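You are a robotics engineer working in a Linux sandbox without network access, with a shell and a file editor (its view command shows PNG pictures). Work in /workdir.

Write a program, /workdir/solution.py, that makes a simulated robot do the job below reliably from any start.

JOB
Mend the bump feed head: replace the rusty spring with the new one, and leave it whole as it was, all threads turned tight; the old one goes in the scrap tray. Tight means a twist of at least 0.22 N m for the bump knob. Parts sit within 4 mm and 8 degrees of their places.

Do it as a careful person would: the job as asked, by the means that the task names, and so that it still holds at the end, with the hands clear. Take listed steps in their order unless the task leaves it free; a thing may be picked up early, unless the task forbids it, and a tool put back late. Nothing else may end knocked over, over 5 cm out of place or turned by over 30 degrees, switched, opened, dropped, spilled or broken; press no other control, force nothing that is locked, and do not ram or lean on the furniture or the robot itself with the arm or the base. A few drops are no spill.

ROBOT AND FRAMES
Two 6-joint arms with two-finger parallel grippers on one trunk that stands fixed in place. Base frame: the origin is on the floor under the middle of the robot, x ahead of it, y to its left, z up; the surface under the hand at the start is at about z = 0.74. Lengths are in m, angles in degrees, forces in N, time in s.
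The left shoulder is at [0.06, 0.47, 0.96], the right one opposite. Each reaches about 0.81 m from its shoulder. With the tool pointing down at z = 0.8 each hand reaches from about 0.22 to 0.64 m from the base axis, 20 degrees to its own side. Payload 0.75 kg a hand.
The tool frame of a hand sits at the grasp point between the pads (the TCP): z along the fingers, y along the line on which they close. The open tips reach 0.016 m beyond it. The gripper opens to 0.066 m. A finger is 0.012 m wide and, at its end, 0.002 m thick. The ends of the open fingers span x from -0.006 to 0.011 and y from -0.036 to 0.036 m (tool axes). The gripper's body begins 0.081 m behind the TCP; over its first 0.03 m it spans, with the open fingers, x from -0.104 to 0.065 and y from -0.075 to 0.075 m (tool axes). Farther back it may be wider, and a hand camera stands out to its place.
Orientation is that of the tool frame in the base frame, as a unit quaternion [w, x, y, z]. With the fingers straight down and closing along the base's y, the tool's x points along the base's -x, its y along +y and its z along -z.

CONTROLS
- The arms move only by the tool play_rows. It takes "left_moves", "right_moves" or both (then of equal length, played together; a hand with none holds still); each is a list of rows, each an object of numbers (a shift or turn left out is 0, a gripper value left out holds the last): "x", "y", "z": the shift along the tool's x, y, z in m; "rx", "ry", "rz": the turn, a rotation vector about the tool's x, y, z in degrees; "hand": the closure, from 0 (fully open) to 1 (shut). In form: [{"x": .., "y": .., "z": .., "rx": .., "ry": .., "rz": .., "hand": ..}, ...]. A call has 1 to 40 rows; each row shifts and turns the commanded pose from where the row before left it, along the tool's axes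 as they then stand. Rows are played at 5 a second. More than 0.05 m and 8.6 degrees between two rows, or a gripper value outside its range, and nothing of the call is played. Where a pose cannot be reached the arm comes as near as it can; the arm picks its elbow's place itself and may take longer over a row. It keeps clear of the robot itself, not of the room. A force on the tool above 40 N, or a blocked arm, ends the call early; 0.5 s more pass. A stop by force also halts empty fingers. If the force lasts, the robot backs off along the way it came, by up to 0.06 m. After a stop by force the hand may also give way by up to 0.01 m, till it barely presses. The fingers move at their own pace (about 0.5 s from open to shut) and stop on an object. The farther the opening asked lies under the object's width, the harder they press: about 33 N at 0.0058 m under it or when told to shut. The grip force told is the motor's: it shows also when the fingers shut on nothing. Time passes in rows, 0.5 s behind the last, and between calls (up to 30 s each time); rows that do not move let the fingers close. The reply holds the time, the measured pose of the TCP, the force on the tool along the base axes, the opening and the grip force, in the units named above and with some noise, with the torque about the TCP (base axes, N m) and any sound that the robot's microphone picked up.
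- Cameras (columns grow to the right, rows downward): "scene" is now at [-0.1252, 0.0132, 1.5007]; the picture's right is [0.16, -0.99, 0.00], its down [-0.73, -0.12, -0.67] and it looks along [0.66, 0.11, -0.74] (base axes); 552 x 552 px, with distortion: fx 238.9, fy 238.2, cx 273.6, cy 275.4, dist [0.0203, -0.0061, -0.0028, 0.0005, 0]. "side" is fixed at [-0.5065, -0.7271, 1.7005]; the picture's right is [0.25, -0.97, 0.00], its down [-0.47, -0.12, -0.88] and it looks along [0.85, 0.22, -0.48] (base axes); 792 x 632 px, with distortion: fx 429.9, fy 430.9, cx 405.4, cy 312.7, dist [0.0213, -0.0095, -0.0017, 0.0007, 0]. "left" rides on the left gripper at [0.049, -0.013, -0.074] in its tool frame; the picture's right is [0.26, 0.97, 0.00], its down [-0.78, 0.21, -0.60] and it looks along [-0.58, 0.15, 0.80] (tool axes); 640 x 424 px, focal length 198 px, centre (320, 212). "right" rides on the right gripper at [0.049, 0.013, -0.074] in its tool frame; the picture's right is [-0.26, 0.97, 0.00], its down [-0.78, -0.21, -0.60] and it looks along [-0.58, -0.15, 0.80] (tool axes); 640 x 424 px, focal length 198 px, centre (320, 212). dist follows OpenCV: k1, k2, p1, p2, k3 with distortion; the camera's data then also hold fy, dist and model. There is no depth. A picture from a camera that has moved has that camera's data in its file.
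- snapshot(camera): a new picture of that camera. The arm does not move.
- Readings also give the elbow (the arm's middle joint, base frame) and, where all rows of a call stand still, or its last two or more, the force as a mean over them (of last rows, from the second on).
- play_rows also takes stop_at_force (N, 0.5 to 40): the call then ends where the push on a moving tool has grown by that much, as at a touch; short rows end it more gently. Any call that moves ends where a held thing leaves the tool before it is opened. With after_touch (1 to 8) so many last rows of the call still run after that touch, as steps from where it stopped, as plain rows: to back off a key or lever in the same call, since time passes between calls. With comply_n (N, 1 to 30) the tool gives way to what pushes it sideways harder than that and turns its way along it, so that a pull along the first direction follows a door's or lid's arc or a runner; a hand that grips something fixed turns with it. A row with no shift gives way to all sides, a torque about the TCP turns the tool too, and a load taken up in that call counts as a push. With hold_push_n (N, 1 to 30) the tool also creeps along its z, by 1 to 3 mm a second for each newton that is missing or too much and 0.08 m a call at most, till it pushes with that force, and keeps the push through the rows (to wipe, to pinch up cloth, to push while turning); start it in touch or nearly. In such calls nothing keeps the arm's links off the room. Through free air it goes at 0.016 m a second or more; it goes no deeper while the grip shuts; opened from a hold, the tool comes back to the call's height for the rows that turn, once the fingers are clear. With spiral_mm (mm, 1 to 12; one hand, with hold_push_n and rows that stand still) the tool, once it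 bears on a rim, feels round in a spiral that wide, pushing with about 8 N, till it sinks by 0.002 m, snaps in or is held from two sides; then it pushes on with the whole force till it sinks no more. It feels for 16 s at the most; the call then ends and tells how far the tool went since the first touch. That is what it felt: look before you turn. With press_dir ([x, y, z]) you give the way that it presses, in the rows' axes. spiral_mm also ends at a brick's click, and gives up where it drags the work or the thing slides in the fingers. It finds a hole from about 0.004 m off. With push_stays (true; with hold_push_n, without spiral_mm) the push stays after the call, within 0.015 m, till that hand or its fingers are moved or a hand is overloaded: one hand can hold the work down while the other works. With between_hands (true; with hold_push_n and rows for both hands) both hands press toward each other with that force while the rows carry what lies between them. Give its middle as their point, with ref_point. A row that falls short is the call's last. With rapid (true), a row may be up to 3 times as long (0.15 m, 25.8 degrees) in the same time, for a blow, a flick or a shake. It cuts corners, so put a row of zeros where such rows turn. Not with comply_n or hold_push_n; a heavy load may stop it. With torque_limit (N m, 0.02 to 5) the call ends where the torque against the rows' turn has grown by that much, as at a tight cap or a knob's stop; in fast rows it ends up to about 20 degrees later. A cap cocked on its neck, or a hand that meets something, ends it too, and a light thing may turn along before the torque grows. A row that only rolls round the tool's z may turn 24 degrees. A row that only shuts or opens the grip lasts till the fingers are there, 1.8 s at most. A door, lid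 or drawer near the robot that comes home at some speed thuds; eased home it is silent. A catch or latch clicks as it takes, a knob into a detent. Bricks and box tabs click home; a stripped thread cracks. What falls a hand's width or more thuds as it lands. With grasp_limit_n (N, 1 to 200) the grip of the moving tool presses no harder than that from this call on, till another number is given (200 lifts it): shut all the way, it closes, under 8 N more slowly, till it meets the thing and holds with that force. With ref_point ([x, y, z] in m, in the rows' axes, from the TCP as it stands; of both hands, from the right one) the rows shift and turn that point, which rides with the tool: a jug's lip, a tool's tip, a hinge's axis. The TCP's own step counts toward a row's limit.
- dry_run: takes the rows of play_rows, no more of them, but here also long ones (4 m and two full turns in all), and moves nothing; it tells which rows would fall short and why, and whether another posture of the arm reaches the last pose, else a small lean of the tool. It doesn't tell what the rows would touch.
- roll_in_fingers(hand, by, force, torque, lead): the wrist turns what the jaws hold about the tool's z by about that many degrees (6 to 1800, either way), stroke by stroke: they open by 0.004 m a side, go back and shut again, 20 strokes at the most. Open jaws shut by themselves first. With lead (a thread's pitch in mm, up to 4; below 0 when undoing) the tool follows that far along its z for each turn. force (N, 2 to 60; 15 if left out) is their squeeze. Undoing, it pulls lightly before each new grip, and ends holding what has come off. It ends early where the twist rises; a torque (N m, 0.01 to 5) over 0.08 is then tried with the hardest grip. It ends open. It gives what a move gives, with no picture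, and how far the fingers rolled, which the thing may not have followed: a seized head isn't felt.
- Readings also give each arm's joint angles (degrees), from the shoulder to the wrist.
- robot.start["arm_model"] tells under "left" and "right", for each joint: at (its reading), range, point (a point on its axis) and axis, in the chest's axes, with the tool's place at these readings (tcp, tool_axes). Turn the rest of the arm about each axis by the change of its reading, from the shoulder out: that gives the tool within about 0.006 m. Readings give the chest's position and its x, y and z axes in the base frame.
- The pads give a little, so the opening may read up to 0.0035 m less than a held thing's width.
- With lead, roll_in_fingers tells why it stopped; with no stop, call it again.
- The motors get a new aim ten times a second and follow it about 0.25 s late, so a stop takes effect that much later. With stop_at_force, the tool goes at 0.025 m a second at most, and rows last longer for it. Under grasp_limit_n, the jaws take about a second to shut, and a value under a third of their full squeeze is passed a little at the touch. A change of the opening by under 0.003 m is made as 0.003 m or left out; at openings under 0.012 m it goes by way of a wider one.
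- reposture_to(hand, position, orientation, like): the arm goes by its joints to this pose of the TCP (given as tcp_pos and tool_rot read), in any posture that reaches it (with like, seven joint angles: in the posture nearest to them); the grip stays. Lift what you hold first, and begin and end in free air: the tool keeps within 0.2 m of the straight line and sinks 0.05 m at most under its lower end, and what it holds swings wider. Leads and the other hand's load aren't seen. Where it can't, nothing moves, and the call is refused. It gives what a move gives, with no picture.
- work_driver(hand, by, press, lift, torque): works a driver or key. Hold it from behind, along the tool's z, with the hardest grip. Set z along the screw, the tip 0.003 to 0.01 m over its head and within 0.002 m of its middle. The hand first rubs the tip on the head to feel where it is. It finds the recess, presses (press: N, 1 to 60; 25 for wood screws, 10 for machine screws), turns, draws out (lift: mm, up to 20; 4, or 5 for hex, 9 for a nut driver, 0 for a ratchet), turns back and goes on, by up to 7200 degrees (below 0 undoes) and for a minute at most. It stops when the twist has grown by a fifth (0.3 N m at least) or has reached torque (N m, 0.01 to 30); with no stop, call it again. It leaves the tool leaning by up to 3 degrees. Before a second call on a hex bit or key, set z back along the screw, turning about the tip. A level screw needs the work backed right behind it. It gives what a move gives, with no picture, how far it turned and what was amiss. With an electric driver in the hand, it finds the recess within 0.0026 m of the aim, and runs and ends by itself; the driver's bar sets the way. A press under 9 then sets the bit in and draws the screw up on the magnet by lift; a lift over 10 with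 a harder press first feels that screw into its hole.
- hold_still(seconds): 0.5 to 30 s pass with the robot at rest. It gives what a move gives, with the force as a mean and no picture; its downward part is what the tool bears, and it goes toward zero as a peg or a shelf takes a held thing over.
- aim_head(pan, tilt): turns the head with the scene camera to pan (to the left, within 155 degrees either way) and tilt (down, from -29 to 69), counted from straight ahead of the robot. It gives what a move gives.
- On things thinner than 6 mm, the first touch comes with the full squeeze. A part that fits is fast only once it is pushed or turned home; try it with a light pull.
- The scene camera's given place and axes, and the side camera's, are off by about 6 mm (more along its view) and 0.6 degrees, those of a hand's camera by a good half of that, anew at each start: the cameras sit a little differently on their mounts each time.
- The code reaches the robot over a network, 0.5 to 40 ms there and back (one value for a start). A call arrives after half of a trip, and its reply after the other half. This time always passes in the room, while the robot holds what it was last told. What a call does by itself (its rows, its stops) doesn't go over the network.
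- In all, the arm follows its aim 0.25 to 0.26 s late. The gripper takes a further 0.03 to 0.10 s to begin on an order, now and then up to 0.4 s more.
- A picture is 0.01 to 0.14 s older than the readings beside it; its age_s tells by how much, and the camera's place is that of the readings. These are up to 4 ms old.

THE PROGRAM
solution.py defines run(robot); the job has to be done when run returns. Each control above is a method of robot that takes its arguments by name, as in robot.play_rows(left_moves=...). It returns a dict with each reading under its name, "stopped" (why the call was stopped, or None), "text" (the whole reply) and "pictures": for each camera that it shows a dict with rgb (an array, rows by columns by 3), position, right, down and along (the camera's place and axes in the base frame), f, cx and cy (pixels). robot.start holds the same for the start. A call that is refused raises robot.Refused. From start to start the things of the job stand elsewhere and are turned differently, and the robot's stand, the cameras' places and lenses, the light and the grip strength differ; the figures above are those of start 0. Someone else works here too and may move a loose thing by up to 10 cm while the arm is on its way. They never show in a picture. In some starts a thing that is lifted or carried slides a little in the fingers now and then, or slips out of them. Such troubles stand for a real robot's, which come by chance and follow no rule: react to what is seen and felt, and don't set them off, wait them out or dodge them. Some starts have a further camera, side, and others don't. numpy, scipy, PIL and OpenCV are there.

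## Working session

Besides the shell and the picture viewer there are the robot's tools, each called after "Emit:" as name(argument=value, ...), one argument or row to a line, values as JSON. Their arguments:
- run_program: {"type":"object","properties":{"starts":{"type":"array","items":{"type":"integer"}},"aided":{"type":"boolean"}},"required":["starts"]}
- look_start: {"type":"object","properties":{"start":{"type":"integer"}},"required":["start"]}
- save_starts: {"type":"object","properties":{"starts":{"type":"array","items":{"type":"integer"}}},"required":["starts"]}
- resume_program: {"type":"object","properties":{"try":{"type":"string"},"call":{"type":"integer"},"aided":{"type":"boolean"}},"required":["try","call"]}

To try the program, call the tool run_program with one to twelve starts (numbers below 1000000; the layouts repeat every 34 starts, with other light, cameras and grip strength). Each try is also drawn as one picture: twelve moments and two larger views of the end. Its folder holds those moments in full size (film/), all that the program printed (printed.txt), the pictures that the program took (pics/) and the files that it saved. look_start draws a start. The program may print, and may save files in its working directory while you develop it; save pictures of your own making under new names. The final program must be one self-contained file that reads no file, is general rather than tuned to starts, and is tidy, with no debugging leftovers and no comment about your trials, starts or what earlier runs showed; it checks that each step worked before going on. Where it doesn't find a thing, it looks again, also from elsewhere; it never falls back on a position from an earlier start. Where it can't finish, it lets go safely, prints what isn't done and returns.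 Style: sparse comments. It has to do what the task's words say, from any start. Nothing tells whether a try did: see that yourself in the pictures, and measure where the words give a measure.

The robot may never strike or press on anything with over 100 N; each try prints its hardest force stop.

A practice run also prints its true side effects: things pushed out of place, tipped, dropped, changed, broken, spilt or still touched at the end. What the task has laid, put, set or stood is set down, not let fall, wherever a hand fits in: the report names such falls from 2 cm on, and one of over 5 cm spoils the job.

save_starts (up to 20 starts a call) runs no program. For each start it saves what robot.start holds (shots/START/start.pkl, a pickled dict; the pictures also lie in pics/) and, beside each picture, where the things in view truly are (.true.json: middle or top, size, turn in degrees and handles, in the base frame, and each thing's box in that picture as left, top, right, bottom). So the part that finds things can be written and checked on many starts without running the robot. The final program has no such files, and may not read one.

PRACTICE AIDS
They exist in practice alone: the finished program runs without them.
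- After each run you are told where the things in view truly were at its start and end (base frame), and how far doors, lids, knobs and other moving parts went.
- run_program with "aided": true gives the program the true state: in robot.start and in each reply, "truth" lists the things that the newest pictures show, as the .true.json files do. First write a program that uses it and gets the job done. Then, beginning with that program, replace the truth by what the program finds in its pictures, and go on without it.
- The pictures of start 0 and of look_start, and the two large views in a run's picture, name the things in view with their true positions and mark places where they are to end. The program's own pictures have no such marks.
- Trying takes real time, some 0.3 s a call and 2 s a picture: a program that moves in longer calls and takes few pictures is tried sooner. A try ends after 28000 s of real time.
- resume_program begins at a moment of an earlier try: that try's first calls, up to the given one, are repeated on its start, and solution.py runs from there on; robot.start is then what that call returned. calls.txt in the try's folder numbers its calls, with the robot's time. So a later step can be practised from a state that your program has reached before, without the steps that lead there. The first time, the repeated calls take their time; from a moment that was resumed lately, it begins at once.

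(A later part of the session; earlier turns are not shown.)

```bash
cd /workdir && ls dev && wc -l dev/*.py && cat build.sh
```

```text
a_geom.py
b_vision.py
c_arm.py
dbg.py
e_job.py
ex1.py
ex10.py
ex11.py
ex12.py
ex2.py
ex3.py
ex4.py
ex5.py
ex6.py
ex7.py
ex8.py
ex9.py
lib0.py
   79 dev/a_geom.py
  213 dev/b_vision.py
  228 dev/c_arm.py
   39 dev/dbg.py
  125 dev/e_job.py
   19 dev/ex1.py
   20 dev/ex10.py
   32 dev/ex11.py
   31 dev/ex12.py
   27 dev/ex2.py
   34 dev/ex3.py
   22 dev/ex4.py
   23 dev/ex5.py
   23 dev/ex6.py
   27 dev/ex7.py
   22 dev/ex8.py
   34 dev/ex9.py
   62 dev/lib0.py
 1060 total
#!/bin/bash
cd /workdir; cat dev/a_geom.py dev/b_vision.py dev/c_arm.py dev/e_job.py dev/dbg.py "$@" > solution.py; python3 -m py_compile solution.py
```

```bash
cd /workdir && cat dev/a_geom.py dev/b_vision.py
```

```text
"""Mend a bump feed head: strip it, swap the rusty spring for the new one and rebuild it.

The arms' readings are off by millimetres and degrees, so every grasp and fit is steered by
the hand cameras: outlines of the known parts are fitted to the pictures.
"""
import cv2
import numpy as np
from scipy.spatial.transform import Rotation

MM = 1e-3
DEG = np.pi / 180
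TABLE = 0.74
UP = np.array([0.0, 0.0, 1.0])
DOWN = np.diag([-1.0, 1.0, -1.0])
norm = np.linalg.norm


class Failed(Exception):
    pass


def frame(p=(0, 0, 0), R=np.eye(3)):
    T = np.eye(4)
    T[:3, :3], T[:3, 3] = R, p
    return T


def inverse(T):
    return frame(-T[:3, :3].T @ T[:3, 3], T[:3, :3].T)


def apply(T, points):
    return points @ T[:3, :3].T + T[:3, 3]


def turn(vector):
    return Rotation.from_rotvec(vector).as_matrix()


def rotvec(R):
    return Rotation.from_matrix(R).as_rotvec()


def yawed(degrees):
    return turn(UP * degrees * DEG)


def twisted(T, x, about=None):
    """T shifted by x[:3] and turned by x[3:] about a point (its own origin by default)."""
    about = T[:3, 3] if about is None else about
    R = turn(x[3:])
    return frame(about - R @ about + x[:3], R) @ T


def difference(A, B):
    """The twist that takes B to A."""
    return np.r_[A[:3, 3] - B[:3, 3], rotvec(A[:3, :3] @ B[:3, :3].T)]


def skew(v):
    return np.cross(np.eye(3), v)


def spread(mm, degrees):
    return np.diag(np.r_[np.broadcast_to(mm, 3) * MM, np.broadcast_to(degrees, 3) * DEG] ** 2)


def wrap(degrees, period=360.0):
    return (degrees + period / 2) % period - period / 2



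def raised(T, mm):
    return frame(UP * mm * MM) @ T


def heading(T):
    """The tool's yaw in degrees: 0 where its camera looks straight ahead."""
    return np.arctan2(-T[0, 1], T[1, 1]) / DEG

# Turned parts: (radius, height) corners in mm. A third number says which outlines show in a
# picture: RIM for the circle at that corner, SIDE for the flank that follows it.
RIM, SIDE = 1, 2
BOTH = RIM | SIDE
PROFILES = {
    'housing': [(0, 30), (49.8, 30, BOTH), (49.8, 55), (54.2, 55), (54.2, 57.7, RIM), (49.7, 57.7), (49.7, 65.6, RIM),
                (46, 64, RIM), (46, 34, RIM), (7.5, 34, SIDE), (7.5, 85.9, RIM), (3.9, 89.5, SIDE), (3.9, 101.4, RIM),
                (0, 101.4)],
    'spring': [(9.8, 0), (12, 0, BOTH), (12, 25.7, RIM), (9.8, 25.7, RIM), (9.8, 0)],
    'ring': [(8.1, 0, RIM), (15, 1, BOTH), (15, 8.8, RIM), (8.1, 8.8, RIM), (8.1, 0)],
    'spool': [(16, 0), (41, 0, RIM), (41, 2), (37, 2), (37, 22), (41, 22), (41, 24, RIM), (19.5, 24, BOTH),
              (19.5, 49.4, RIM), (8, 49.4, RIM), (8, 29), (16, 29), (16, 0)],
    'cover': [(54.5, 0, BOTH), (54.5, 11.3, RIM), (26.45, 11.3, BOTH), (26.45, 27, RIM), (20.7, 27, RIM), (20.7, 9)],
    'knob': [(0, 0), (23, 0, BOTH), (23, 15.6, RIM), (15, 20.5), (0, 23)],
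}
PROFILES['old spring'] = PROFILES['spring']
PLATE = np.array([55.0, 60.0, 5.5])
BOLT = np.array([45.0, 50.0, 9.5])

# One finger in mm (tool x, distance from the pad, tool z).
FINGER_EDGES = [((8.6, 1.4, 16), (14.4, 14.9, -14), 20), ((7.2, 0.2, 16), (0.2, 0.2, 16), 8),
                ((-1.2, 0.2, 16), (-18.7, 4.8, -34), 24)]
FINGER_HULLS = [[(8.6, 0, 16), (8.6, 1.4, 16), (-1.2, 0.2, 16), (-29, 7.5, -64), (-29, 40, -64), (18, 23, -32),
                 (18, 0, -32), (18, 0, -64), (18, 40, -64)],
                [(17, 0, -24), (17, 24, -24), (25, 0, -31), (25, 27, -31), (31, 0, -42), (31, 32, -42), (33, 0, -64),
                 (33, 40, -64), (0, 40, -64)]]


def finger_points(points, gap, side):
    P = np.array(points, float) * MM
    P[..., 1] = side * (P[..., 1] + gap / 2)
    return P


def ring_of(radius, z, count, centre=(0, 0)):
    a = np.arange(count) * 2 * np.pi / count
    tangents = np.c_[-np.sin(a), np.cos(a), 0 * a]
    return np.c_[centre[0] + radius * np.cos(a), centre[1] + radius * np.sin(a), 0 * a + z], tangents


def line_of(a, b, count):
    s = (np.arange(count)[:, None] + 1.0) / (count + 1)
    return np.add(a, s * np.subtract(b, a)), np.tile(np.subtract(b, a), (count, 1))


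def outline(name, eye):
    """Points and tangents (mm, in the part's frame) of the edges that show from eye."""
    pieces, profile = [], PROFILES[name]
    bearing, distance = np.arctan2(eye[1], eye[0]), np.hypot(eye[0], eye[1])
    for (r, z, *shows), (r1, z1, *_) in zip(profile, profile[1:] + profile[:1]):
        if shows and shows[0] & RIM:
            pieces.append(ring_of(r, z, int(20 + 1.4 * r)))
        if shows and shows[0] & SIDE and distance > r + 3:
            for a in bearing + np.array([-1, 1]) * np.arccos(r / distance):
                c, s = np.cos(a), np.sin(a)
                pieces.append(line_of((r * c, r * s, z), (r1 * c, r1 * s, z1), int(2 + abs(z1 - z) / 3)))
    if name == 'housing':
        corners = np.array([(1, 1), (-1, 1), (-1, -1), (1, -1)])
        for a, b in zip(corners, np.roll(corners, -1, 0)):
            out = (a + b) / 2
            z = 0 if out @ eye[:2] > abs(out) @ PLATE[:2] else PLATE[2]
            pieces.append(line_of(np.r_[a * PLATE[:2], z], np.r_[b * PLATE[:2], z], 30))
            pieces.append(ring_of(4.1, BOLT[2], 12, a * BOLT[:2]))
    return tuple(np.vstack(part) for part in zip(*pieces))


def first_hit(name, eye, rays):
    """How far along each ray from eye (mm, in the part's frame) the part is met."""
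    hit, profile = np.full(len(rays), np.inf), PROFILES[name]
    (ex, ey, ez), (dx, dy, dz) = eye, rays.T
    with np.errstate(all='ignore'):
        for (r0, z0, *_), (r1, z1, *_) in zip(profile, profile[1:]):
            if z0 == z1:
                t = (z0 - ez) / dz
                r = np.hypot(ex + t * dx, ey + t * dy)
                found = [(t, (r >= min(r0, r1)) & (r <= max(r0, r1)))]
            else:
                k = (r1 - r0) / (z1 - z0)
                e = r0 + k * (ez - z0)
                a, b = dx * dx + dy * dy - (k * dz) ** 2, ex * dx + ey * dy - e * k * dz
                root = np.sqrt(b * b - a * (ex * ex + ey * ey - e * e))
                found = [(t, abs(ez + t * dz - (z0 + z1) / 2) <= abs(z1 - z0) / 2)
                         for t in ((-b - root) / a, (-b + root) / a)]
            for t, inside in found:
                hit = np.where(inside & (t > 0) & (t < hit), t, hit)
    return hit


class Picture:
    def __init__(self, shot):
        self.rgb, self.f = shot['rgb'], shot['f']
        self.centre = np.array([shot['cx'], shot['cy']]) - 0.5
        u, _, vt = np.linalg.svd(np.array([shot['right'], shot['down'], shot['along']]).T)
        self.given = self.pose = frame(shot['position'], u @ vt)
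        self.log = np.log(cv2.GaussianBlur(self.rgb.astype(np.float32), (0, 0), 0.6) + 25)
        self.hidden = np.zeros(self.rgb.shape[:2], np.uint8)

    def project(self, points, pose=None):
        Q = apply(inverse(self.pose if pose is None else pose), points)
        return Q[..., :2] / np.maximum(Q[..., 2:], 3 * MM) * self.f + self.centre

    def on_plane(self, pixels, z):
        rays = np.c_[(pixels - self.centre) / self.f, np.ones(len(pixels))] @ self.pose[:3, :3].T
        return self.pose[:3, 3] + rays * ((z - self.pose[2, 3]) / np.minimum(rays[:, 2:], -1e-3))

    def shows(self, pixels):
        ok = ((pixels > 4) & (pixels < np.array(self.hidden.shape[::-1]) - 5)).all(-1)
        u, v = pixels[ok].round().astype(int).T
        ok[ok] = self.hidden[v, u] == 0
        return ok

    def hide_fingers(self, mount, gap):
        for side in (-1, 1):
            for hull in FINGER_HULLS:
                pixels = self.project(finger_points(hull, gap, side), mount)
                cv2.fillConvexPoly(self.hidden, cv2.convexHull(pixels.round().astype(np.int32)), 1)
        self.hidden = cv2.dilate(self.hidden, np.ones((7, 7), np.uint8))

    def normals(self, points, tangents):
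        t = self.project(points + 1e-5 * tangents / norm(tangents, axis=1)[:, None]) - self.project(points)
        return t[:, ::-1] * [1, -1] / (norm(t, axis=1)[:, None] + 1e-15)

    def edges(self, parts, others=()):
        """Visible edge points of the parts, given as (name, pose), with their picture normals."""
        eye, found = self.pose[:3, 3], []
        for name, T in parts:
            P, tangents = outline(name, apply(inverse(T), eye) / MM)
            found.append((apply(T, P * MM), tangents @ T[:3, :3].T))
        P, tangents = (np.vstack(part) for part in zip(*found))
        ok = self.shows(self.project(P)) & ((P - eye) @ self.pose[:3, 2] > 10 * MM)
        for name, T in [*parts, *others]:
            rays = (P - eye) @ T[:3, :3] / MM
            ok &= first_hit(name, apply(inverse(T), eye) / MM, rays) > 1 - 1.5 / norm(rays, axis=1)
        return P[ok], self.normals(P[ok], tangents[ok])

    def contrast(self, pixels, normals, reach, step):
        """Offsets along the normals, and the strength of the edge at each."""
        s, k = np.arange(-reach - 1, reach + 1.01, step), round(1 / step)
        along = np.array([-1.2, 0, 1.2])[:, None] * (normals[:, ::-1] * [1, -1])[:, None, None]
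        grid = (pixels[:, None, None] + s[:, None, None] * normals[:, None, None] + along).astype(np.float32)
        colours = cv2.remap(self.log, grid.reshape(len(pixels), -1, 2), None, cv2.INTER_LINEAR,
                            borderMode=cv2.BORDER_REPLICATE).reshape(len(pixels), len(s), 3, 3).mean(2)
        return s[k:-k], norm(colours[:, 2 * k:] - colours[:, :-2 * k], axis=2)

    def nearest_edges(self, pixels, normals, sigma):
        s, g = self.contrast(pixels, normals, max(3, int(2.5 * sigma + 1)), 0.5)
        peak = (g[:, 1:-1] > g[:, :-2]) & (g[:, 1:-1] >= g[:, 2:])
        score = peak * (g ** 2.3 / (g ** 2 + 0.15 ** 2) * np.exp(-0.5 * (s / sigma) ** 2))[:, 1:-1]
        i, j = np.arange(len(g)), score.argmax(1) + 1
        a, b, c = g[i, j - 1], g[i, j], g[i, j + 1]
        offset = s[j] + np.clip(0.25 * (a - c) / np.minimum(a - 2 * b + c, -1e-6), -0.5, 0.5)
        return pixels + offset[:, None] * normals, peak[i, j - 1] * b ** 2 / (b ** 2 + 0.15 ** 2)


class Fit:
    """Moves the camera by a twist x about a point, with prior covariance cov, till the edges match."""

    def __init__(self, pic, edges, about, cov, search=0):
        self.pic, self.start, self.about, self.prior = pic, pic.pose, about, np.linalg.inv(cov)
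        self.x, self.cov, self.quality, self.count = np.zeros(6), cov, 0.0, 0
        for sigma in ([None, 6, 4] if search > 12 else [None] if search else []) + [3, 2, 1.5, 1, 1]:
            pic.pose = twisted(self.start, self.x, about)
            self.points, self.normals = edges()
            if len(self.points) < 12:
                self.x, self.cov, self.quality, self.count = np.zeros(6), cov, 0.0, 0
                break
            pixels = pic.project(self.points)
            if sigma is None:
                self.solve(pixels + self.best_shift(pixels, search), np.ones(len(pixels)), 3.0, 100.0)
            else:
                self.solve(*pic.nearest_edges(pixels, self.normals, sigma), sigma, sigma / 2)
        pic.pose = self.start

    def best_shift(self, pixels, reach):
        s, g = self.pic.contrast(pixels, self.normals, int(reach * 1.42 + 2), 1.0)
        g, steps = g ** 2 / (g ** 2 + 0.2 ** 2), np.arange(-reach, reach + 1)
        shifts = np.stack(np.meshgrid(steps, steps), -1).reshape(-1, 2)
        score = g[np.arange(len(g)), np.round(shifts @ self.normals.T - s[0]).astype(int)].sum(1)
        return shifts[score.argmax()]

    def solve(self, targets, weights, sigma, scale):
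        def misses(x):
            return ((self.pic.project(self.points, twisted(self.start, x, self.about)) - targets) * self.normals).sum(1)

        for _ in range(3):
            r = misses(self.x)
            J = np.array([misses(self.x + 1e-5 * e) - r for e in np.eye(6)]).T / 1e-5
            w = weights / (1 + (r / scale) ** 2) / sigma ** 2
            self.cov = np.linalg.inv(J.T @ (J * w[:, None]) + self.prior)
            self.x = self.x - self.cov @ (J.T @ (w * r) + self.prior @ self.x)
        self.hits = weights * (abs(misses(self.x)) < 0.8)
        self.quality, self.count = self.hits.mean(), len(r)

    def moved(self, T):
        """Where a part at T is, if it is the part that is off and not the camera."""
        return inverse(twisted(np.eye(4), self.x, self.about)) @ T


def fit_mount(pic, given, gap):
    """The camera's true pose in the tool frame, from the outline of the open fingers."""
    lines = [line_of(*finger_points([a, b], gap, side), n) for side in (-1, 1) for a, b, n in FINGER_EDGES]
    P, tangents = (np.vstack(part) for part in zip(*lines))
    pic.pose = given
    pixels, normals = pic.project(P), pic.normals(P, tangents)
    s, g = pic.contrast(pixels, normals, 60, 1.0)
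    shifts = np.stack(np.meshgrid(*[np.arange(-15, 16) * MM] * 3), -1).reshape(-1, 3)
    index = np.round(((pic.project(P - shifts[:, None]) - pixels) * normals).sum(2) - s[0]).astype(int)
    score = (g ** 2 / (g ** 2 + 0.4 ** 2))[np.arange(len(P)), index.clip(0, len(s) - 1)].sum(1)
    pic.pose = frame(given[:3, 3] + shifts[score.argmax()], given[:3, :3])
    fit = Fit(pic, lambda: (P, normals), pic.pose[:3, 3], spread(5, 0.6))
    return twisted(pic.pose, fit.x), fit.quality
```

```bash
cd /workdir && cat dev/c_arm.py dev/e_job.py dev/dbg.py dev/ex12.py
```

```text
JOINTS = [0, 1, 3, 4, 5, 6]
LEAST_MOVE = np.array([0.025, 0.04, 0.05, 0.04, 0.04, 0.5]) * DEG
OPEN = 0.066


class Kinematics:
    def __init__(self, start, side):
        model = start['arm_model'][side]
        chest = np.array(start['chest position'])
        self.zero = np.array(model['at'])[JOINTS] * DEG
        self.limits = np.array(model['range'])[JOINTS] * DEG
        self.points = np.array(model['point'])[JOINTS] + chest
        self.axes = np.array(model['axis'])[JOINTS]
        self.axes /= norm(self.axes, axis=1)[:, None]
        self.tool = frame(model['tcp'] + chest, turn(rotvec(np.array(model['tool_axes']).T)))
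        self.shoulder = self.points[1]

    def forward(self, q):
        """The tool's pose and the Jacobian."""
        T, axes, points = np.eye(4), [], []
        for point, axis, R in zip(self.points, self.axes, turn(self.axes * (q - self.zero)[:, None])):
            axes.append(T[:3, :3] @ axis)
            points.append(apply(T, point))
            T = T @ frame(point - R @ point, R)
        T = T @ self.tool
        return T, np.c_[np.cross(axes, T[:3, 3] - points), axes].T

    def solve(self, T, q):
        """Joint angles for pose T, starting from q, or None where it is out of reach."""
        low, high = (self.limits + [3 * DEG, -3 * DEG]).T
        low[2] = 12 * DEG
        for _ in range(40):
            now, J = self.forward(q)
            error = difference(T, now)
            if norm(error) < 1e-6:
                return q
            step = np.linalg.solve(J.T @ J + 1e-7 * np.eye(6), J.T @ error)
            q = np.clip(q + step * min(1, 0.4 / abs(step).max()), low, high)
        return None


class Arm:
    """One arm: moves to true poses, making up for joint friction and for errors in the readings."""

    def __init__(self, robot, side):
        self.robot, self.side = robot, side
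        self.kin = Kinematics(robot.start, side)
        self.take(robot.start)
        self.aim = self.goal = self.q
        self.held = self.grip = None
        # Each joint stops short of its aim by a lag, plus a slack against the way that it moved.
        self.lag, self.slack = np.zeros(6), np.array([0.4, 0.8, 0.3, 0.15, 0.2, 0.6]) * DEG
        self.friction_doubt = np.array([np.diag([0.6 * DEG, 0.35 * s]) ** 2 for s in self.slack])
        self.given_mount = self.mount = inverse(self.read) @ Picture(robot.start['pictures'][side]).given
        self.origin = np.array([0.4, 0.0, TABLE])
        sd = np.r_[[1.5 * DEG] * 6, [30 * MM] * 2, 3 * MM, 5 * DEG, [0.4 * MM] * 3, [0.2 * DEG] * 3,
                   [0.01] * 9, [3 * DEG] * 9]
        self.weights, self.doubt, self.offset = np.zeros(len(sd)), np.diag(sd ** 2), np.zeros(6)

    def take(self, reply):
        self.reply = reply
        q, place = np.array(self.value('joint angles'))[JOINTS] * DEG, np.array(self.value('tcp_pos'))
        T, J = self.kin.forward(q)
        J, error = J[:3] / (0.1 * MM), (place - T[:3, 3]) / (0.1 * MM)
        self.q = q + np.linalg.solve(J.T @ J + np.eye(6) / (0.03 * DEG) ** 2, J.T @ error)
        self.read = frame(place, self.kin.forward(self.q)[0][:3, :3])
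        self.gap, self.force = self.value('finger_gap'), np.array(self.value('contact_force'))

    def value(self, key):
        return self.reply[f'{self.side}_{key}']

    def basis(self, q):
        """How the error of the read pose depends on joint offsets, on the head's place and on the tool's."""
        T, J = self.kin.forward(q)
        arm, R = T[:3, 3] - self.origin, T[:3, :3]
        place = np.c_[np.eye(6)[:, :3], np.r_[np.cross(UP, arm), UP]]
        return np.c_[J, place, np.kron(np.eye(2), R), np.kron(np.eye(6), arm - 0.12 * UP)]

    def true_pose(self, q):
        return twisted(self.kin.forward(q)[0], self.basis(q) @ self.weights + self.offset)

    @property
    def pose(self):
        return self.true_pose(self.q)

    @property
    def shortfall(self):
        """How far the tool stands above where it was sent."""
        return self.pose[2, 3] - self.true_pose(self.goal)[2, 3]

    def joints_for(self, T, q):
        for _ in range(3):
            q = self.kin.solve(twisted(T, -(self.basis(q) @ self.weights + self.offset)), q)
            if q is None:
                return None
        return q

    def look(self):
        pic = Picture(self.robot.snapshot(camera=self.side)['pictures'][self.side])
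        q = self.kin.solve(pic.given @ inverse(self.given_mount), self.q)
        pic.q = self.q if q is None else q
        pic.tool = self.true_pose(pic.q)
        pic.pose = pic.tool @ self.mount
        pic.hide_fingers(self.mount, self.gap)
        return pic

    def locate(self, pic, parts, others=(), search=0, least=0.5):
        """Corrects the arm's pose by a picture of fixed parts, which the others may hide."""
        B = self.basis(pic.q)
        prior = B @ self.doubt @ B.T + spread(0.5, 0.15)
        tool = twisted(self.kin.forward(pic.q)[0], B @ self.weights)
        pic.pose = tool @ self.mount
        fit = Fit(pic, lambda: pic.edges(parts, others), tool[:3, 3], prior, search)
        if fit.quality >= least:
            gain = self.doubt @ B.T @ np.linalg.inv(prior)
            self.weights = self.weights + gain @ fit.x
            self.doubt = self.doubt - gain @ (prior - fit.cov) @ gain.T
            self.offset = np.zeros(6)
            self.offset = difference(twisted(tool, fit.x), self.true_pose(pic.q))
        pic.tool = self.true_pose(pic.q)
        pic.pose = pic.tool @ self.mount
        return fit

    def play(self, rows, **options):
        for i in range(0, len(rows), 40):
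            self.take(self.robot.play_rows(**{self.side + '_moves': rows[i:i + 40]}, **options))
            if self.reply['stopped'] or 'out of reach' in self.reply['text']:
                self.aim = self.goal = self.q
                self.friction_doubt[:, 0, 0] += (0.3 * DEG) ** 2
                return False
        return True

    def drive(self, aims, **options):
        """Plays rows that take the command through these joint angles."""
        poses = [self.kin.forward(q)[0] for q in [self.aim, *aims]]
        rows = []
        for A, B in zip(poses, poses[1:]):
            D = inverse(A) @ B
            count = int(max(norm(D[:3, 3]) / 0.048, norm(rotvec(D[:3, :3])) / (8.4 * DEG))) + 1
            part = rotvec(D[:3, :3]) / count
            for i in range(count):
                values = np.r_[turn(-i * part) @ D[:3, 3] / count, part / DEG]
                rows.append(dict(zip(('x', 'y', 'z', 'rx', 'ry', 'rz'), map(float, values))))
        self.aim = aims[-1]
        return self.play(rows, **options)

    def follow(self, path, free=True):
        """Moves through joint angles, leading each joint by its friction in the way that it goes."""
        start = self.q if free else self.goal
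        lead, aims = (self.aim - start - self.lag).clip(-self.slack, self.slack), []
        for a, b in zip([start, *path], path):
            before, lead = lead, np.where(abs(b - a) > LEAST_MOVE, np.sign(b - a) * self.slack, lead)
            if abs(lead - before)[:5].max() > 0.7 * DEG:
                aims.append(a + self.lag + lead)
            aims.append(b + self.lag + lead)
        self.goal = path[-1]
        done = self.drive(aims)
        if done and free:
            self.learn(start, lead)
        return done

    def learn(self, start, lead):
        drift = 0.04 * DEG + 0.02 * norm((self.q - start)[:5])
        for j, P in enumerate(self.friction_doubt):
            P[0, 0] += drift ** 2
            behind, h = self.aim[j] - self.q[j], np.array([1, np.sign(lead[j])])
            miss = behind - self.lag[j] - h[1] * self.slack[j]
            if abs(lead[j]) > 0.99 * self.slack[j] and (h[1] * (self.q - start)[j] > 0.2 * DEG or h[1] * miss > 0):
                gain = P @ h / (h @ P @ h + (0.17 * DEG) ** 2)
                self.lag[j] += gain[0] * miss
                self.slack[j] = max(self.slack[j] + gain[1] * miss, 0.03 * DEG)
                P -= np.outer(gain, h @ P)

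    def line(self, T, q, step):
        """Joint angles along the straight line from q to T, slowing at its end, or None."""
        now, path = self.true_pose(q), []
        d = difference(T, now)
        rows = max(norm(d[:3]) / step, norm(d[3:]) / (7.5 * DEG))
        shares = list(np.linspace(0, 1, int(rows) + 2)[1:])
        if rows * step > 0.012:
            shares.insert(-1, 1 - 0.25 / len(shares))
        for share in shares:
            q = self.joints_for(twisted(now, d * share), q)
            if q is None:
                return None
            path.append(q)
        return path

    def move(self, *poses, step=0.03, free=True):
        """Straight lines through the poses. A move that is not free starts from the last goal, as in a guide."""
        path = [self.q if free else self.goal]
        for T in poses:
            part = self.line(T, path[-1], step)
            if part is None:
                raise Failed(f'the {self.side} arm cannot reach {T[:3, 3].round(3)}')
            path += part
        return self.follow(path[1:], free)

    def settle(self, T, across=1.0, along=1.5, tries=5):
        for _ in range(tries):
            d = difference(T, self.pose)
            if norm(d[:2]) < across * MM and abs(d[2]) < along * MM and norm(d[3:5]) < 0.8 * DEG:
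                return True
            self.move(T)
        return False

    def nudge(self, shift):
        """Shifts the command as it is, to press or pull on something that does not give."""
        aim = self.joints_for(frame(shift) @ self.true_pose(self.aim), self.aim)
        if aim is None:
            raise Failed(f'the {self.side} arm is at the end of its reach')
        self.goal = self.goal + aim - self.aim
        return self.drive([aim])

    def spin(self, degrees, rate=23.0, first=(), **options):
        """Turns the last joint alone; positive is counter-clockwise from above."""
        count = int(abs(degrees) / rate) + 1
        change = np.eye(6)[5] * degrees * DEG
        self.aim, self.goal = self.aim + change, self.goal + change
        return self.play([*first] + [{'rz': -float(degrees) / count}] * count, **options)

    def set_gap(self, gap):
        self.play([hand_row(gap)])


def hand_row(gap):
    return {'hand': float(np.clip(1 - gap / OPEN, 0, 1))}


# For each part, in mm: the height of its foot in the head, of the TCP over its foot, and its width there.
SEAT = {'housing': 0, 'old spring': 34, 'spring': 34, 'ring': 60, 'spool': 40, 'cover': 58.3, 'knob': 89}
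GRIP = {'old spring': 27, 'spring': 27, 'ring': 16.5, 'spool': 45, 'cover': 30, 'knob': 18.5}
WIDTH = {'old spring': 24, 'spring': 24, 'ring': 30, 'spool': 39, 'cover': 53, 'knob': 46}
STUD = 101.4
CLEAR = 113


class Job:
    def __init__(self, robot):
        self.robot = robot
        self.arms = [Arm(robot, side) for side in ('left', 'right')]
        self.main, self.other = self.arms
        self.head, self.stack, self.loose = None, ['old spring', 'ring', 'spool', 'cover', 'knob'], {}

    def seat(self, name):
        return raised(self.head, SEAT[name])

    def things(self, arm, but=()):
        known = [(name, self.seat(name)) for name in ['housing', *self.stack]] + list(self.loose.items())
        if arm.held:
            known.append((arm.held, arm.pose @ arm.grip))
        return [(name, T) for name, T in known if name not in but]

    def look(self, arm, search=0):
        """Takes a picture, and corrects the arm's pose by what it shows of the head."""
        pic = arm.look()
        fixed = ['housing'] + [name for name in self.stack if name == 'cover']
        pic.fit = arm.locate(pic, [(name, self.seat(name)) for name in fixed], self.things(arm, fixed), search)
        return pic

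    def fit(self, arm, pic, name, T, cov, search=0):
        others = self.things(arm, [name])
        fit = Fit(pic, lambda: pic.edges([(name, T)], others), apply(T, UP * 10 * MM), cov, search)
        DBG.append(fit)
        return fit.moved(T), fit.quality

    def check_grip(self, arm, pic):
        """Finds how the part lies in the fingers."""
        R = np.kron(np.eye(2), pic.tool[:3, :3])
        T, quality = self.fit(arm, pic, arm.held, pic.tool @ arm.grip, R @ spread([3, 1, 3], [1, 3, 1]) @ R.T, 5)
        if quality > 0.45:
            arm.grip = inverse(pic.tool) @ T
        print('  grip', arm.held, arm.grip[:3,3]*1e3, arm.grip[:2,2]*57.3, round(quality,2), 'head', round(pic.fit.quality,2), pic.fit.count, pic.fit.x*SC)
        return quality > 0.45

    def grasp_pose(self, name, T, yaw):
        return frame(T[:3, 3] + UP * GRIP[name] * MM, yawed(yaw) @ DOWN) @ frame([-MM * (name != 'knob'), 0, 0])

    def carrying(self, arm, foot):
        """The tool's pose that stands the held part upright with its foot at this point."""
        part = arm.pose @ arm.grip
        axis = np.cross(part[:3, 2], UP)
        upright = turn(axis / (norm(axis) + 1e-12) * np.arctan2(norm(axis), part[2, 2]))
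        return frame(foot, upright @ part[:3, :3]) @ inverse(arm.grip)

    def foot(self, arm):
        """The height of the held part's foot over the table, in mm."""
        return ((arm.pose @ arm.grip)[2, 3] - TABLE) / MM

    def travel(self, arm, T):
        below = max(16 * MM, arm.grip[2, 3]) if arm.held else 16 * MM
        z = TABLE + CLEAR * MM + below
        lifted = [frame([*P[:2, 3], max(z, P[2, 3])], P[:3, :3]) for P in (arm.pose, T)]
        arm.move(*lifted, T)

    def grasp(self, arm, name, T, yaw):
        arm.set_gap(min(OPEN, (WIDTH[name] + 18) * MM))
        goal = self.grasp_pose(name, T, yaw)
        arm.move(raised(goal, 10), goal, step=0.015)
        arm.settle(goal, 1.3, 1.5, 3)
        show(arm,'grasp '+name,goal)
        arm.set_gap(0)
        arm.held, arm.grip = name, inverse(arm.pose) @ T
        arm.grip[1, 3] = 0
        self.loose.pop(name, None)
        if name in self.stack:
            self.stack.remove(name)
        show(arm,'shut',goal)

    def pick(self, arm, name, yaw):
        T = self.loose[name]
        self.travel(arm, raised(self.grasp_pose(name, T, yaw), 45))
        pic = self.look(arm)
        T, quality = self.fit(arm, pic, name, T, spread([8, 8, 2], 0.7), 20)
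        print('  see', name, T[:3,3]*1e3, round(quality,2), 'head', round(pic.fit.quality,2), pic.fit.count, pic.fit.x*SC); shot(pic,'see_'+name)
        self.grasp(arm, name, T, yaw)
        arm.move(raised(arm.pose, 25), step=0.012)

    def lower(self, arm, height, limit=4.0, step=7.0):
        """Lowers the held part's foot to this height, step by step; stops where it meets something."""
        while True:
            goal = arm.true_pose(arm.goal)
            rest = ((goal @ arm.grip)[2, 3] - TABLE) / MM - height
            if arm.shortfall > limit * MM or rest < 0.3:
                return arm.shortfall <= limit * MM
            arm.move(raised(goal, -min(step, rest)), step=0.004, free=False)
            print('    lower', ((arm.pose@arm.grip)[:3,3]-self.head[:3,3])*1e3, 'short', round(arm.shortfall*1e3,1), arm.force, extra(arm.reply))

    def release(self, arm):
        name, T = arm.held, arm.pose @ arm.grip
        arm.nudge(UP * max(0, arm.shortfall - MM))
        arm.set_gap(min(OPEN, (WIDTH[name] + 14) * MM))
        arm.held = None
        arm.move(raised(arm.pose, 35), step=0.015)
        return T

    def set_down(self, arm, spot):
        name = arm.held
        self.travel(arm, self.carrying(arm, [*spot, TABLE + 10 * MM]))
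        self.lower(arm, -12, 3.5, 5)
        self.loose[name] = frame([*self.release(arm)[:2, 3], TABLE])

    def over_stud(self, arm):
        name = arm.held
        above = lambda mm: self.carrying(arm, self.head[:3, 3] + UP * mm * MM)
        self.travel(arm, above(STUD + 16))
        for height in (STUD + 9, STUD + 4):
            pic = self.look(arm)
            self.check_grip(arm, pic); shot(pic,'over_'+name)
            arm.move(above(height))
            show(arm,'over',above(height))
        return above


import pickle, os
np.set_printoptions(precision=1, suppress=True, linewidth=220)
SC=np.r_[[1e3]*3,[57.3]*3]
def show(A, tag='', T=None):
    s = f"{tag} {A.side[0]} t{A.reply['t']:.0f} p {(A.pose[:3,3]-[0,0,TABLE])*1e3}"
    if T is not None: s += f" err {(difference(A.pose,T)*SC)[:5]}"
    print(s, 'F', A.force, 'Tz', A.value('ft_torque')[2], 'gap', round(A.gap*1e3,1), round(A.value('finger_force')), (A.reply['stopped'] or '')[:75], extra(A.reply))
def extra(r):
    return [l for l in r['text'].split('\n') if not any(k in l for k in ('_tcp_pos','_tool_rot','_contact_force','_ft_torque','_finger_','_joint angles','_elbow','chest ','head pan','joints allow','stops so far','stopped in row','_mean force')) and not l.startswith('t: ')] or ''
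def truth(r, *names):
    for t in r.get('truth', []):
        if 'centre' in t and t['name'] != 'leaflet' and (not names or any(n in t['name'] for n in names)): print('   truth', t['name'], t['centre'], t['size'], t['yaw'], t['tilt'], t['foot_top_z'])
def overlay(pic, fits, name, sc=2):
    im = (255*(pic.rgb[:,:,::-1]/255.)**.75).astype(np.uint8)
    im = cv2.resize(im, None, fx=sc, fy=sc, interpolation=cv2.INTER_CUBIC)
    cs,_ = cv2.findContours(cv2.resize(pic.hidden,None,fx=sc,fy=sc), cv2.RETR_LIST, cv2.CHAIN_APPROX_SIMPLE); cv2.drawContours(im, cs, -1, (255,0,255), 1)
    for f in fits:
        if not f.count: continue
        for u, h in zip(pic.project(f.points, twisted(f.start, f.x, f.about)), f.hits):
            cv2.circle(im, tuple((((u+.5)*sc-.5)*16).round().astype(int)), 14, (0,255,0) if h > .3 else (255,255,0), -1, cv2.LINE_AA, 4)
    cv2.imwrite(name, im)
def dump(name, *objs):
    class P(pickle.Pickler):
        def persistent_id(s, o):
            if hasattr(o, 'Refused') and not isinstance(o, type): return 'robot'
            if isinstance(o, type) and o.__name__ in globals() and globals()[o.__name__] is o and o.__module__==Arm.__module__: return 'cls:'+o.__name__
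    with open(name, 'wb') as f: P(f, 2).dump(objs)
def restore(name, robot):
    class U(pickle.Unpickler):
        def persistent_load(s, k): return robot if k == 'robot' else globals()[k[4:]]
    return U(open(name, 'rb')).load()
def keep(pic, tag, A):
    cv2.imwrite(tag+'.png', pic.rgb[:,:,::-1])
    pickle.dump(dict(rgb=pic.rgb, f=pic.f, centre=pic.centre, pose=pic.pose, tool=pic.tool, gap=A.gap, mount=A.mount), open(tag+'.pkl','wb'))
DBG=[]; NS=[0]
def shot(pic,tag):
    NS[0]+=1; overlay(pic,[f for f in [getattr(pic,'fit',None)]+DBG if f is not None and f.pic is pic],f"{NS[0]:02d}_{tag.replace(' ','_')}.png"); DBG.clear()

def run(robot):
    J,=restore('/workdir/runs/013_start0/state.pkl',robot); L=J.main; H=J.head
    L.play([hand_row(0)],grasp_limit_n=200); show(L,'regrip')
    for k in range(7):
        L.nudge(-3*MM*UP); show(L,'press')
        if 'click' in L.reply['text']: break
    truth(robot.snapshot(camera='left'),'cover')
    J.release(L); J.stack.append('cover')
    J.pick(L,'knob',-45)
    above=J.over_stud(L)
    L.spin(160-L.q[5]/DEG)
    for h in (STUD+4,STUD+2):
        pic=J.look(L); J.check_grip(L,pic); shot(pic,'over_knob'); L.move(above(h)); show(L,'over',above(h))
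    J.lower(L,90,4,3); truth(robot.snapshot(camera='left'),'knob')
    dump('state_on.pkl',J); print('CALL t',L.reply['t'])
    for stroke in range(10):
        for k in range(1 if J.foot(L)>91 else 16):
            ok=L.spin(-320 if J.foot(L)>91 and k==0 else -20,23 if J.foot(L)>91 and k==0 else 3,torque_limit=0.15); print('   ',round(J.foot(L),2),round(L.q[5]/DEG,1),L.value('ft_torque')[2],extra(L.reply),(L.reply['stopped'] or '')[:150])
            if not ok or L.q[5]<-145*DEG: break
        truth(robot.snapshot(camera='left'),'knob')
        if not ok: break
        z=J.foot(L); L.nudge(UP*max(0,L.shortfall-MM))
        L.spin(160-L.q[5]/DEG,first=[hand_row(.06)])
        T=J.grasp_pose('knob',raised(H,z),heading(L.pose)); L.settle(T,1,1.5,3); L.set_gap(0); L.grip[2,3]=L.pose[2,3]-TABLE-z*MM; show(L,'shut',T)
    dump('state_tight.pkl',J); print('CALL t',L.reply['t'])
    for k in range(25):
        L.spin(-2,2); print(round(L.aim[5]/DEG,1),round(L.q[5]/DEG,1),L.value('ft_torque')[2],extra(L.reply),end=' | ')
        if L.value('ft_torque')[2]>.6: break
    truth(robot.snapshot(camera='left'),'knob')
    dump('state.pkl',J)
```

Emit:
resume_program(
  try="013_start0",
  call=444,
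  aided=true,
)

```text
start 0: the program ran to its end; ended at 551 s after 84 calls; force stops 0; side effects: th knob is still touched; picture: runs/014_start0/film.png
truly, at the start (base frame, m): new spring middle [0.308, 0.045, 0.753], turned 14.0 degrees; head cover middle [0.42, 0.08, 0.812], turned -90.0 degrees; bump knob middle [0.42, 0.08, 0.841], turned -90.0 degrees; scrap tray top [0.44, -0.17, 0.744], turned -90.0 degrees; scrap tray middle [0.44, -0.17, 0.751], turned -90.0 degrees; leaflet middle [0.634, 0.032, 0.873], turned -99.0 degrees
truly, at the end (base frame, m): new spring middle [0.419, 0.079, 0.787], turned 13.0 degrees; thrust ring middle [0.42, 0.079, 0.804], turned -85.0 degrees; wound spool middle [0.419, 0.08, 0.805], turned -90.0 degrees; head cover middle [0.42, 0.08, 0.812], turned -91.0 degrees; bump knob middle [0.42, 0.08, 0.841], turned 115.0 degrees; rusty spring middle [0.282, -0.032, 0.753], turned -89.0 degrees; scrap tray top [0.44, -0.17, 0.744], turned -90.0 degrees; leaflet middle [0.634, 0.032, 0.873], turned -99.0 degrees; scrap tray middle [0.44, -0.17, 0.751], turned -90.0 degrees
 [3.  0.9] 0.75 head 0.8 177 [ 0.3  0.   0.3 -0.1 -0.  -0.1]
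over l t460 p [421.1  81.  126.5] err [ 0.8  0.2  3.  -0.3 -0.3] F [ 8.4 -8.8 -2.4] Tz 0.05 gap 43.5 33  
  grip knob [-0.4  0.3 18.3] [3.3 0.8] 0.64 head 0.82 161 [ 0.3  0.1  0.2 -0.  -0.1  0. ]
over l t461 p [419.1  81.2 120.9] err [-1.2  0.4 -0.7  0.1  0.1] F [ 1.9 -0.1  4.4] Tz 0.01 gap 43.5 33  
    lower [ -0.4   0.1 102. ] short 1.6 [-1.   2.3  5.6] 
    lower [ 0.7 -0.1 98.7] short 1.3 [ 2.6 -1.1  3.6] 
    lower [ 0.7 -0.1 98.6] short 4.2 [1.8 0.  8. ] 
   truth bump knob [0.42, 0.081, 0.85] [0.046, 0.046, 0.023] 97.0 4 [0.836, 0.863]
CALL t 463.6
    98.28 -162.1 0.08  
   truth bump knob [0.42, 0.08, 0.849] [0.046, 0.046, 0.023] 137.0 4 [0.836, 0.863]
shut l t476 p [421.8  79.3 118. ] err [ 1.8 -0.7  1.3 -0.3 -0.3] F [-0.5  3.6  3.9] Tz -0.1 gap 44.4 33  
    97.06 -158.1 0.09  
   truth bump knob [0.42, 0.08, 0.847] [0.046, 0.046, 0.023] 178.0 0 [0.836, 0.859]
shut l t487 p [421.4  80.2 116.7] err [ 1.4  0.2  1.1 -0.2 -0.2] F [ 7.8 -9.2  0.2] Tz -0.05 gap 44.4 33  
    95.96 -160.8 0.11  
   truth bump knob [0.42, 0.08, 0.846] [0.046, 0.046, 0.023] -141.0 0 [0.835, 0.858]
shut l t501 p [420.6  81.9 113. ] err [ 0.6  1.9 -1.4  0.2 -0.3] F [-3.9  4.3  2.2] Tz 0.08 gap 43.7 33  
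    94.95 -160.0 0.16  
   truth bump knob [0.42, 0.08, 0.845] [0.046, 0.046, 0.023] -100.0 0 [0.834, 0.857]
shut l t512 p [420.9  81.3 113.3] err [ 0.9  1.3 -0.1  0.  -0.1] F [-7.   5.3 -5.7] Tz 0.08 gap 44.9 33  
    94.06 -161.0 0.13  
   truth bump knob [0.42, 0.08, 0.844] [0.046, 0.046, 0.023] -60.0 0 [0.832, 0.856]
shut l t523 p [420.3  83.3 108.5] err [ 0.3  3.3 -4.   0.7  0.2] F [-5.1  7.2  0.6] Tz 0.08 gap 44.2 33  
    92.81 -160.1 0.13  
   truth bump knob [0.42, 0.08, 0.843] [0.046, 0.046, 0.023] -17.0 0 [0.831, 0.854]
shut l t534 p [420.9  81.4 111.6] err [0.9 1.4 0.3 0.2 0.1] F [-5.6  5.7 -5.3] Tz 0.14 gap 44.2 33  
    91.98 -160.9 0.14  
   truth bump knob [0.42, 0.08, 0.842] [0.046, 0.046, 0.023] 22.0 0 [0.83, 0.853]
shut l t545 p [420.9  81.3 110. ] err [ 0.9  1.3 -0.5  0.1 -0.1] F [-1.2  3.9  2.7] Tz 0.08 gap 44.9 33  
    91.06 -119.8 -0.88  stopped in row 14 (left hand): the torque grew by the amount asked; the commanded pose is now the measured one
   truth bump knob [0.42, 0.08, 0.841] [0.046, 0.046, 0.023] 115.0 0 [0.829, 0.852]
CALL t 548.5
-121.8 -119.7 -0.1  | -123.8 -120.6 0.52  | -125.8 -121.9 0.84  |    truth bump knob [0.42, 0.08, 0.841] [0.046, 0.046, 0.023] 115.0 0 [0.829, 0.852]
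```

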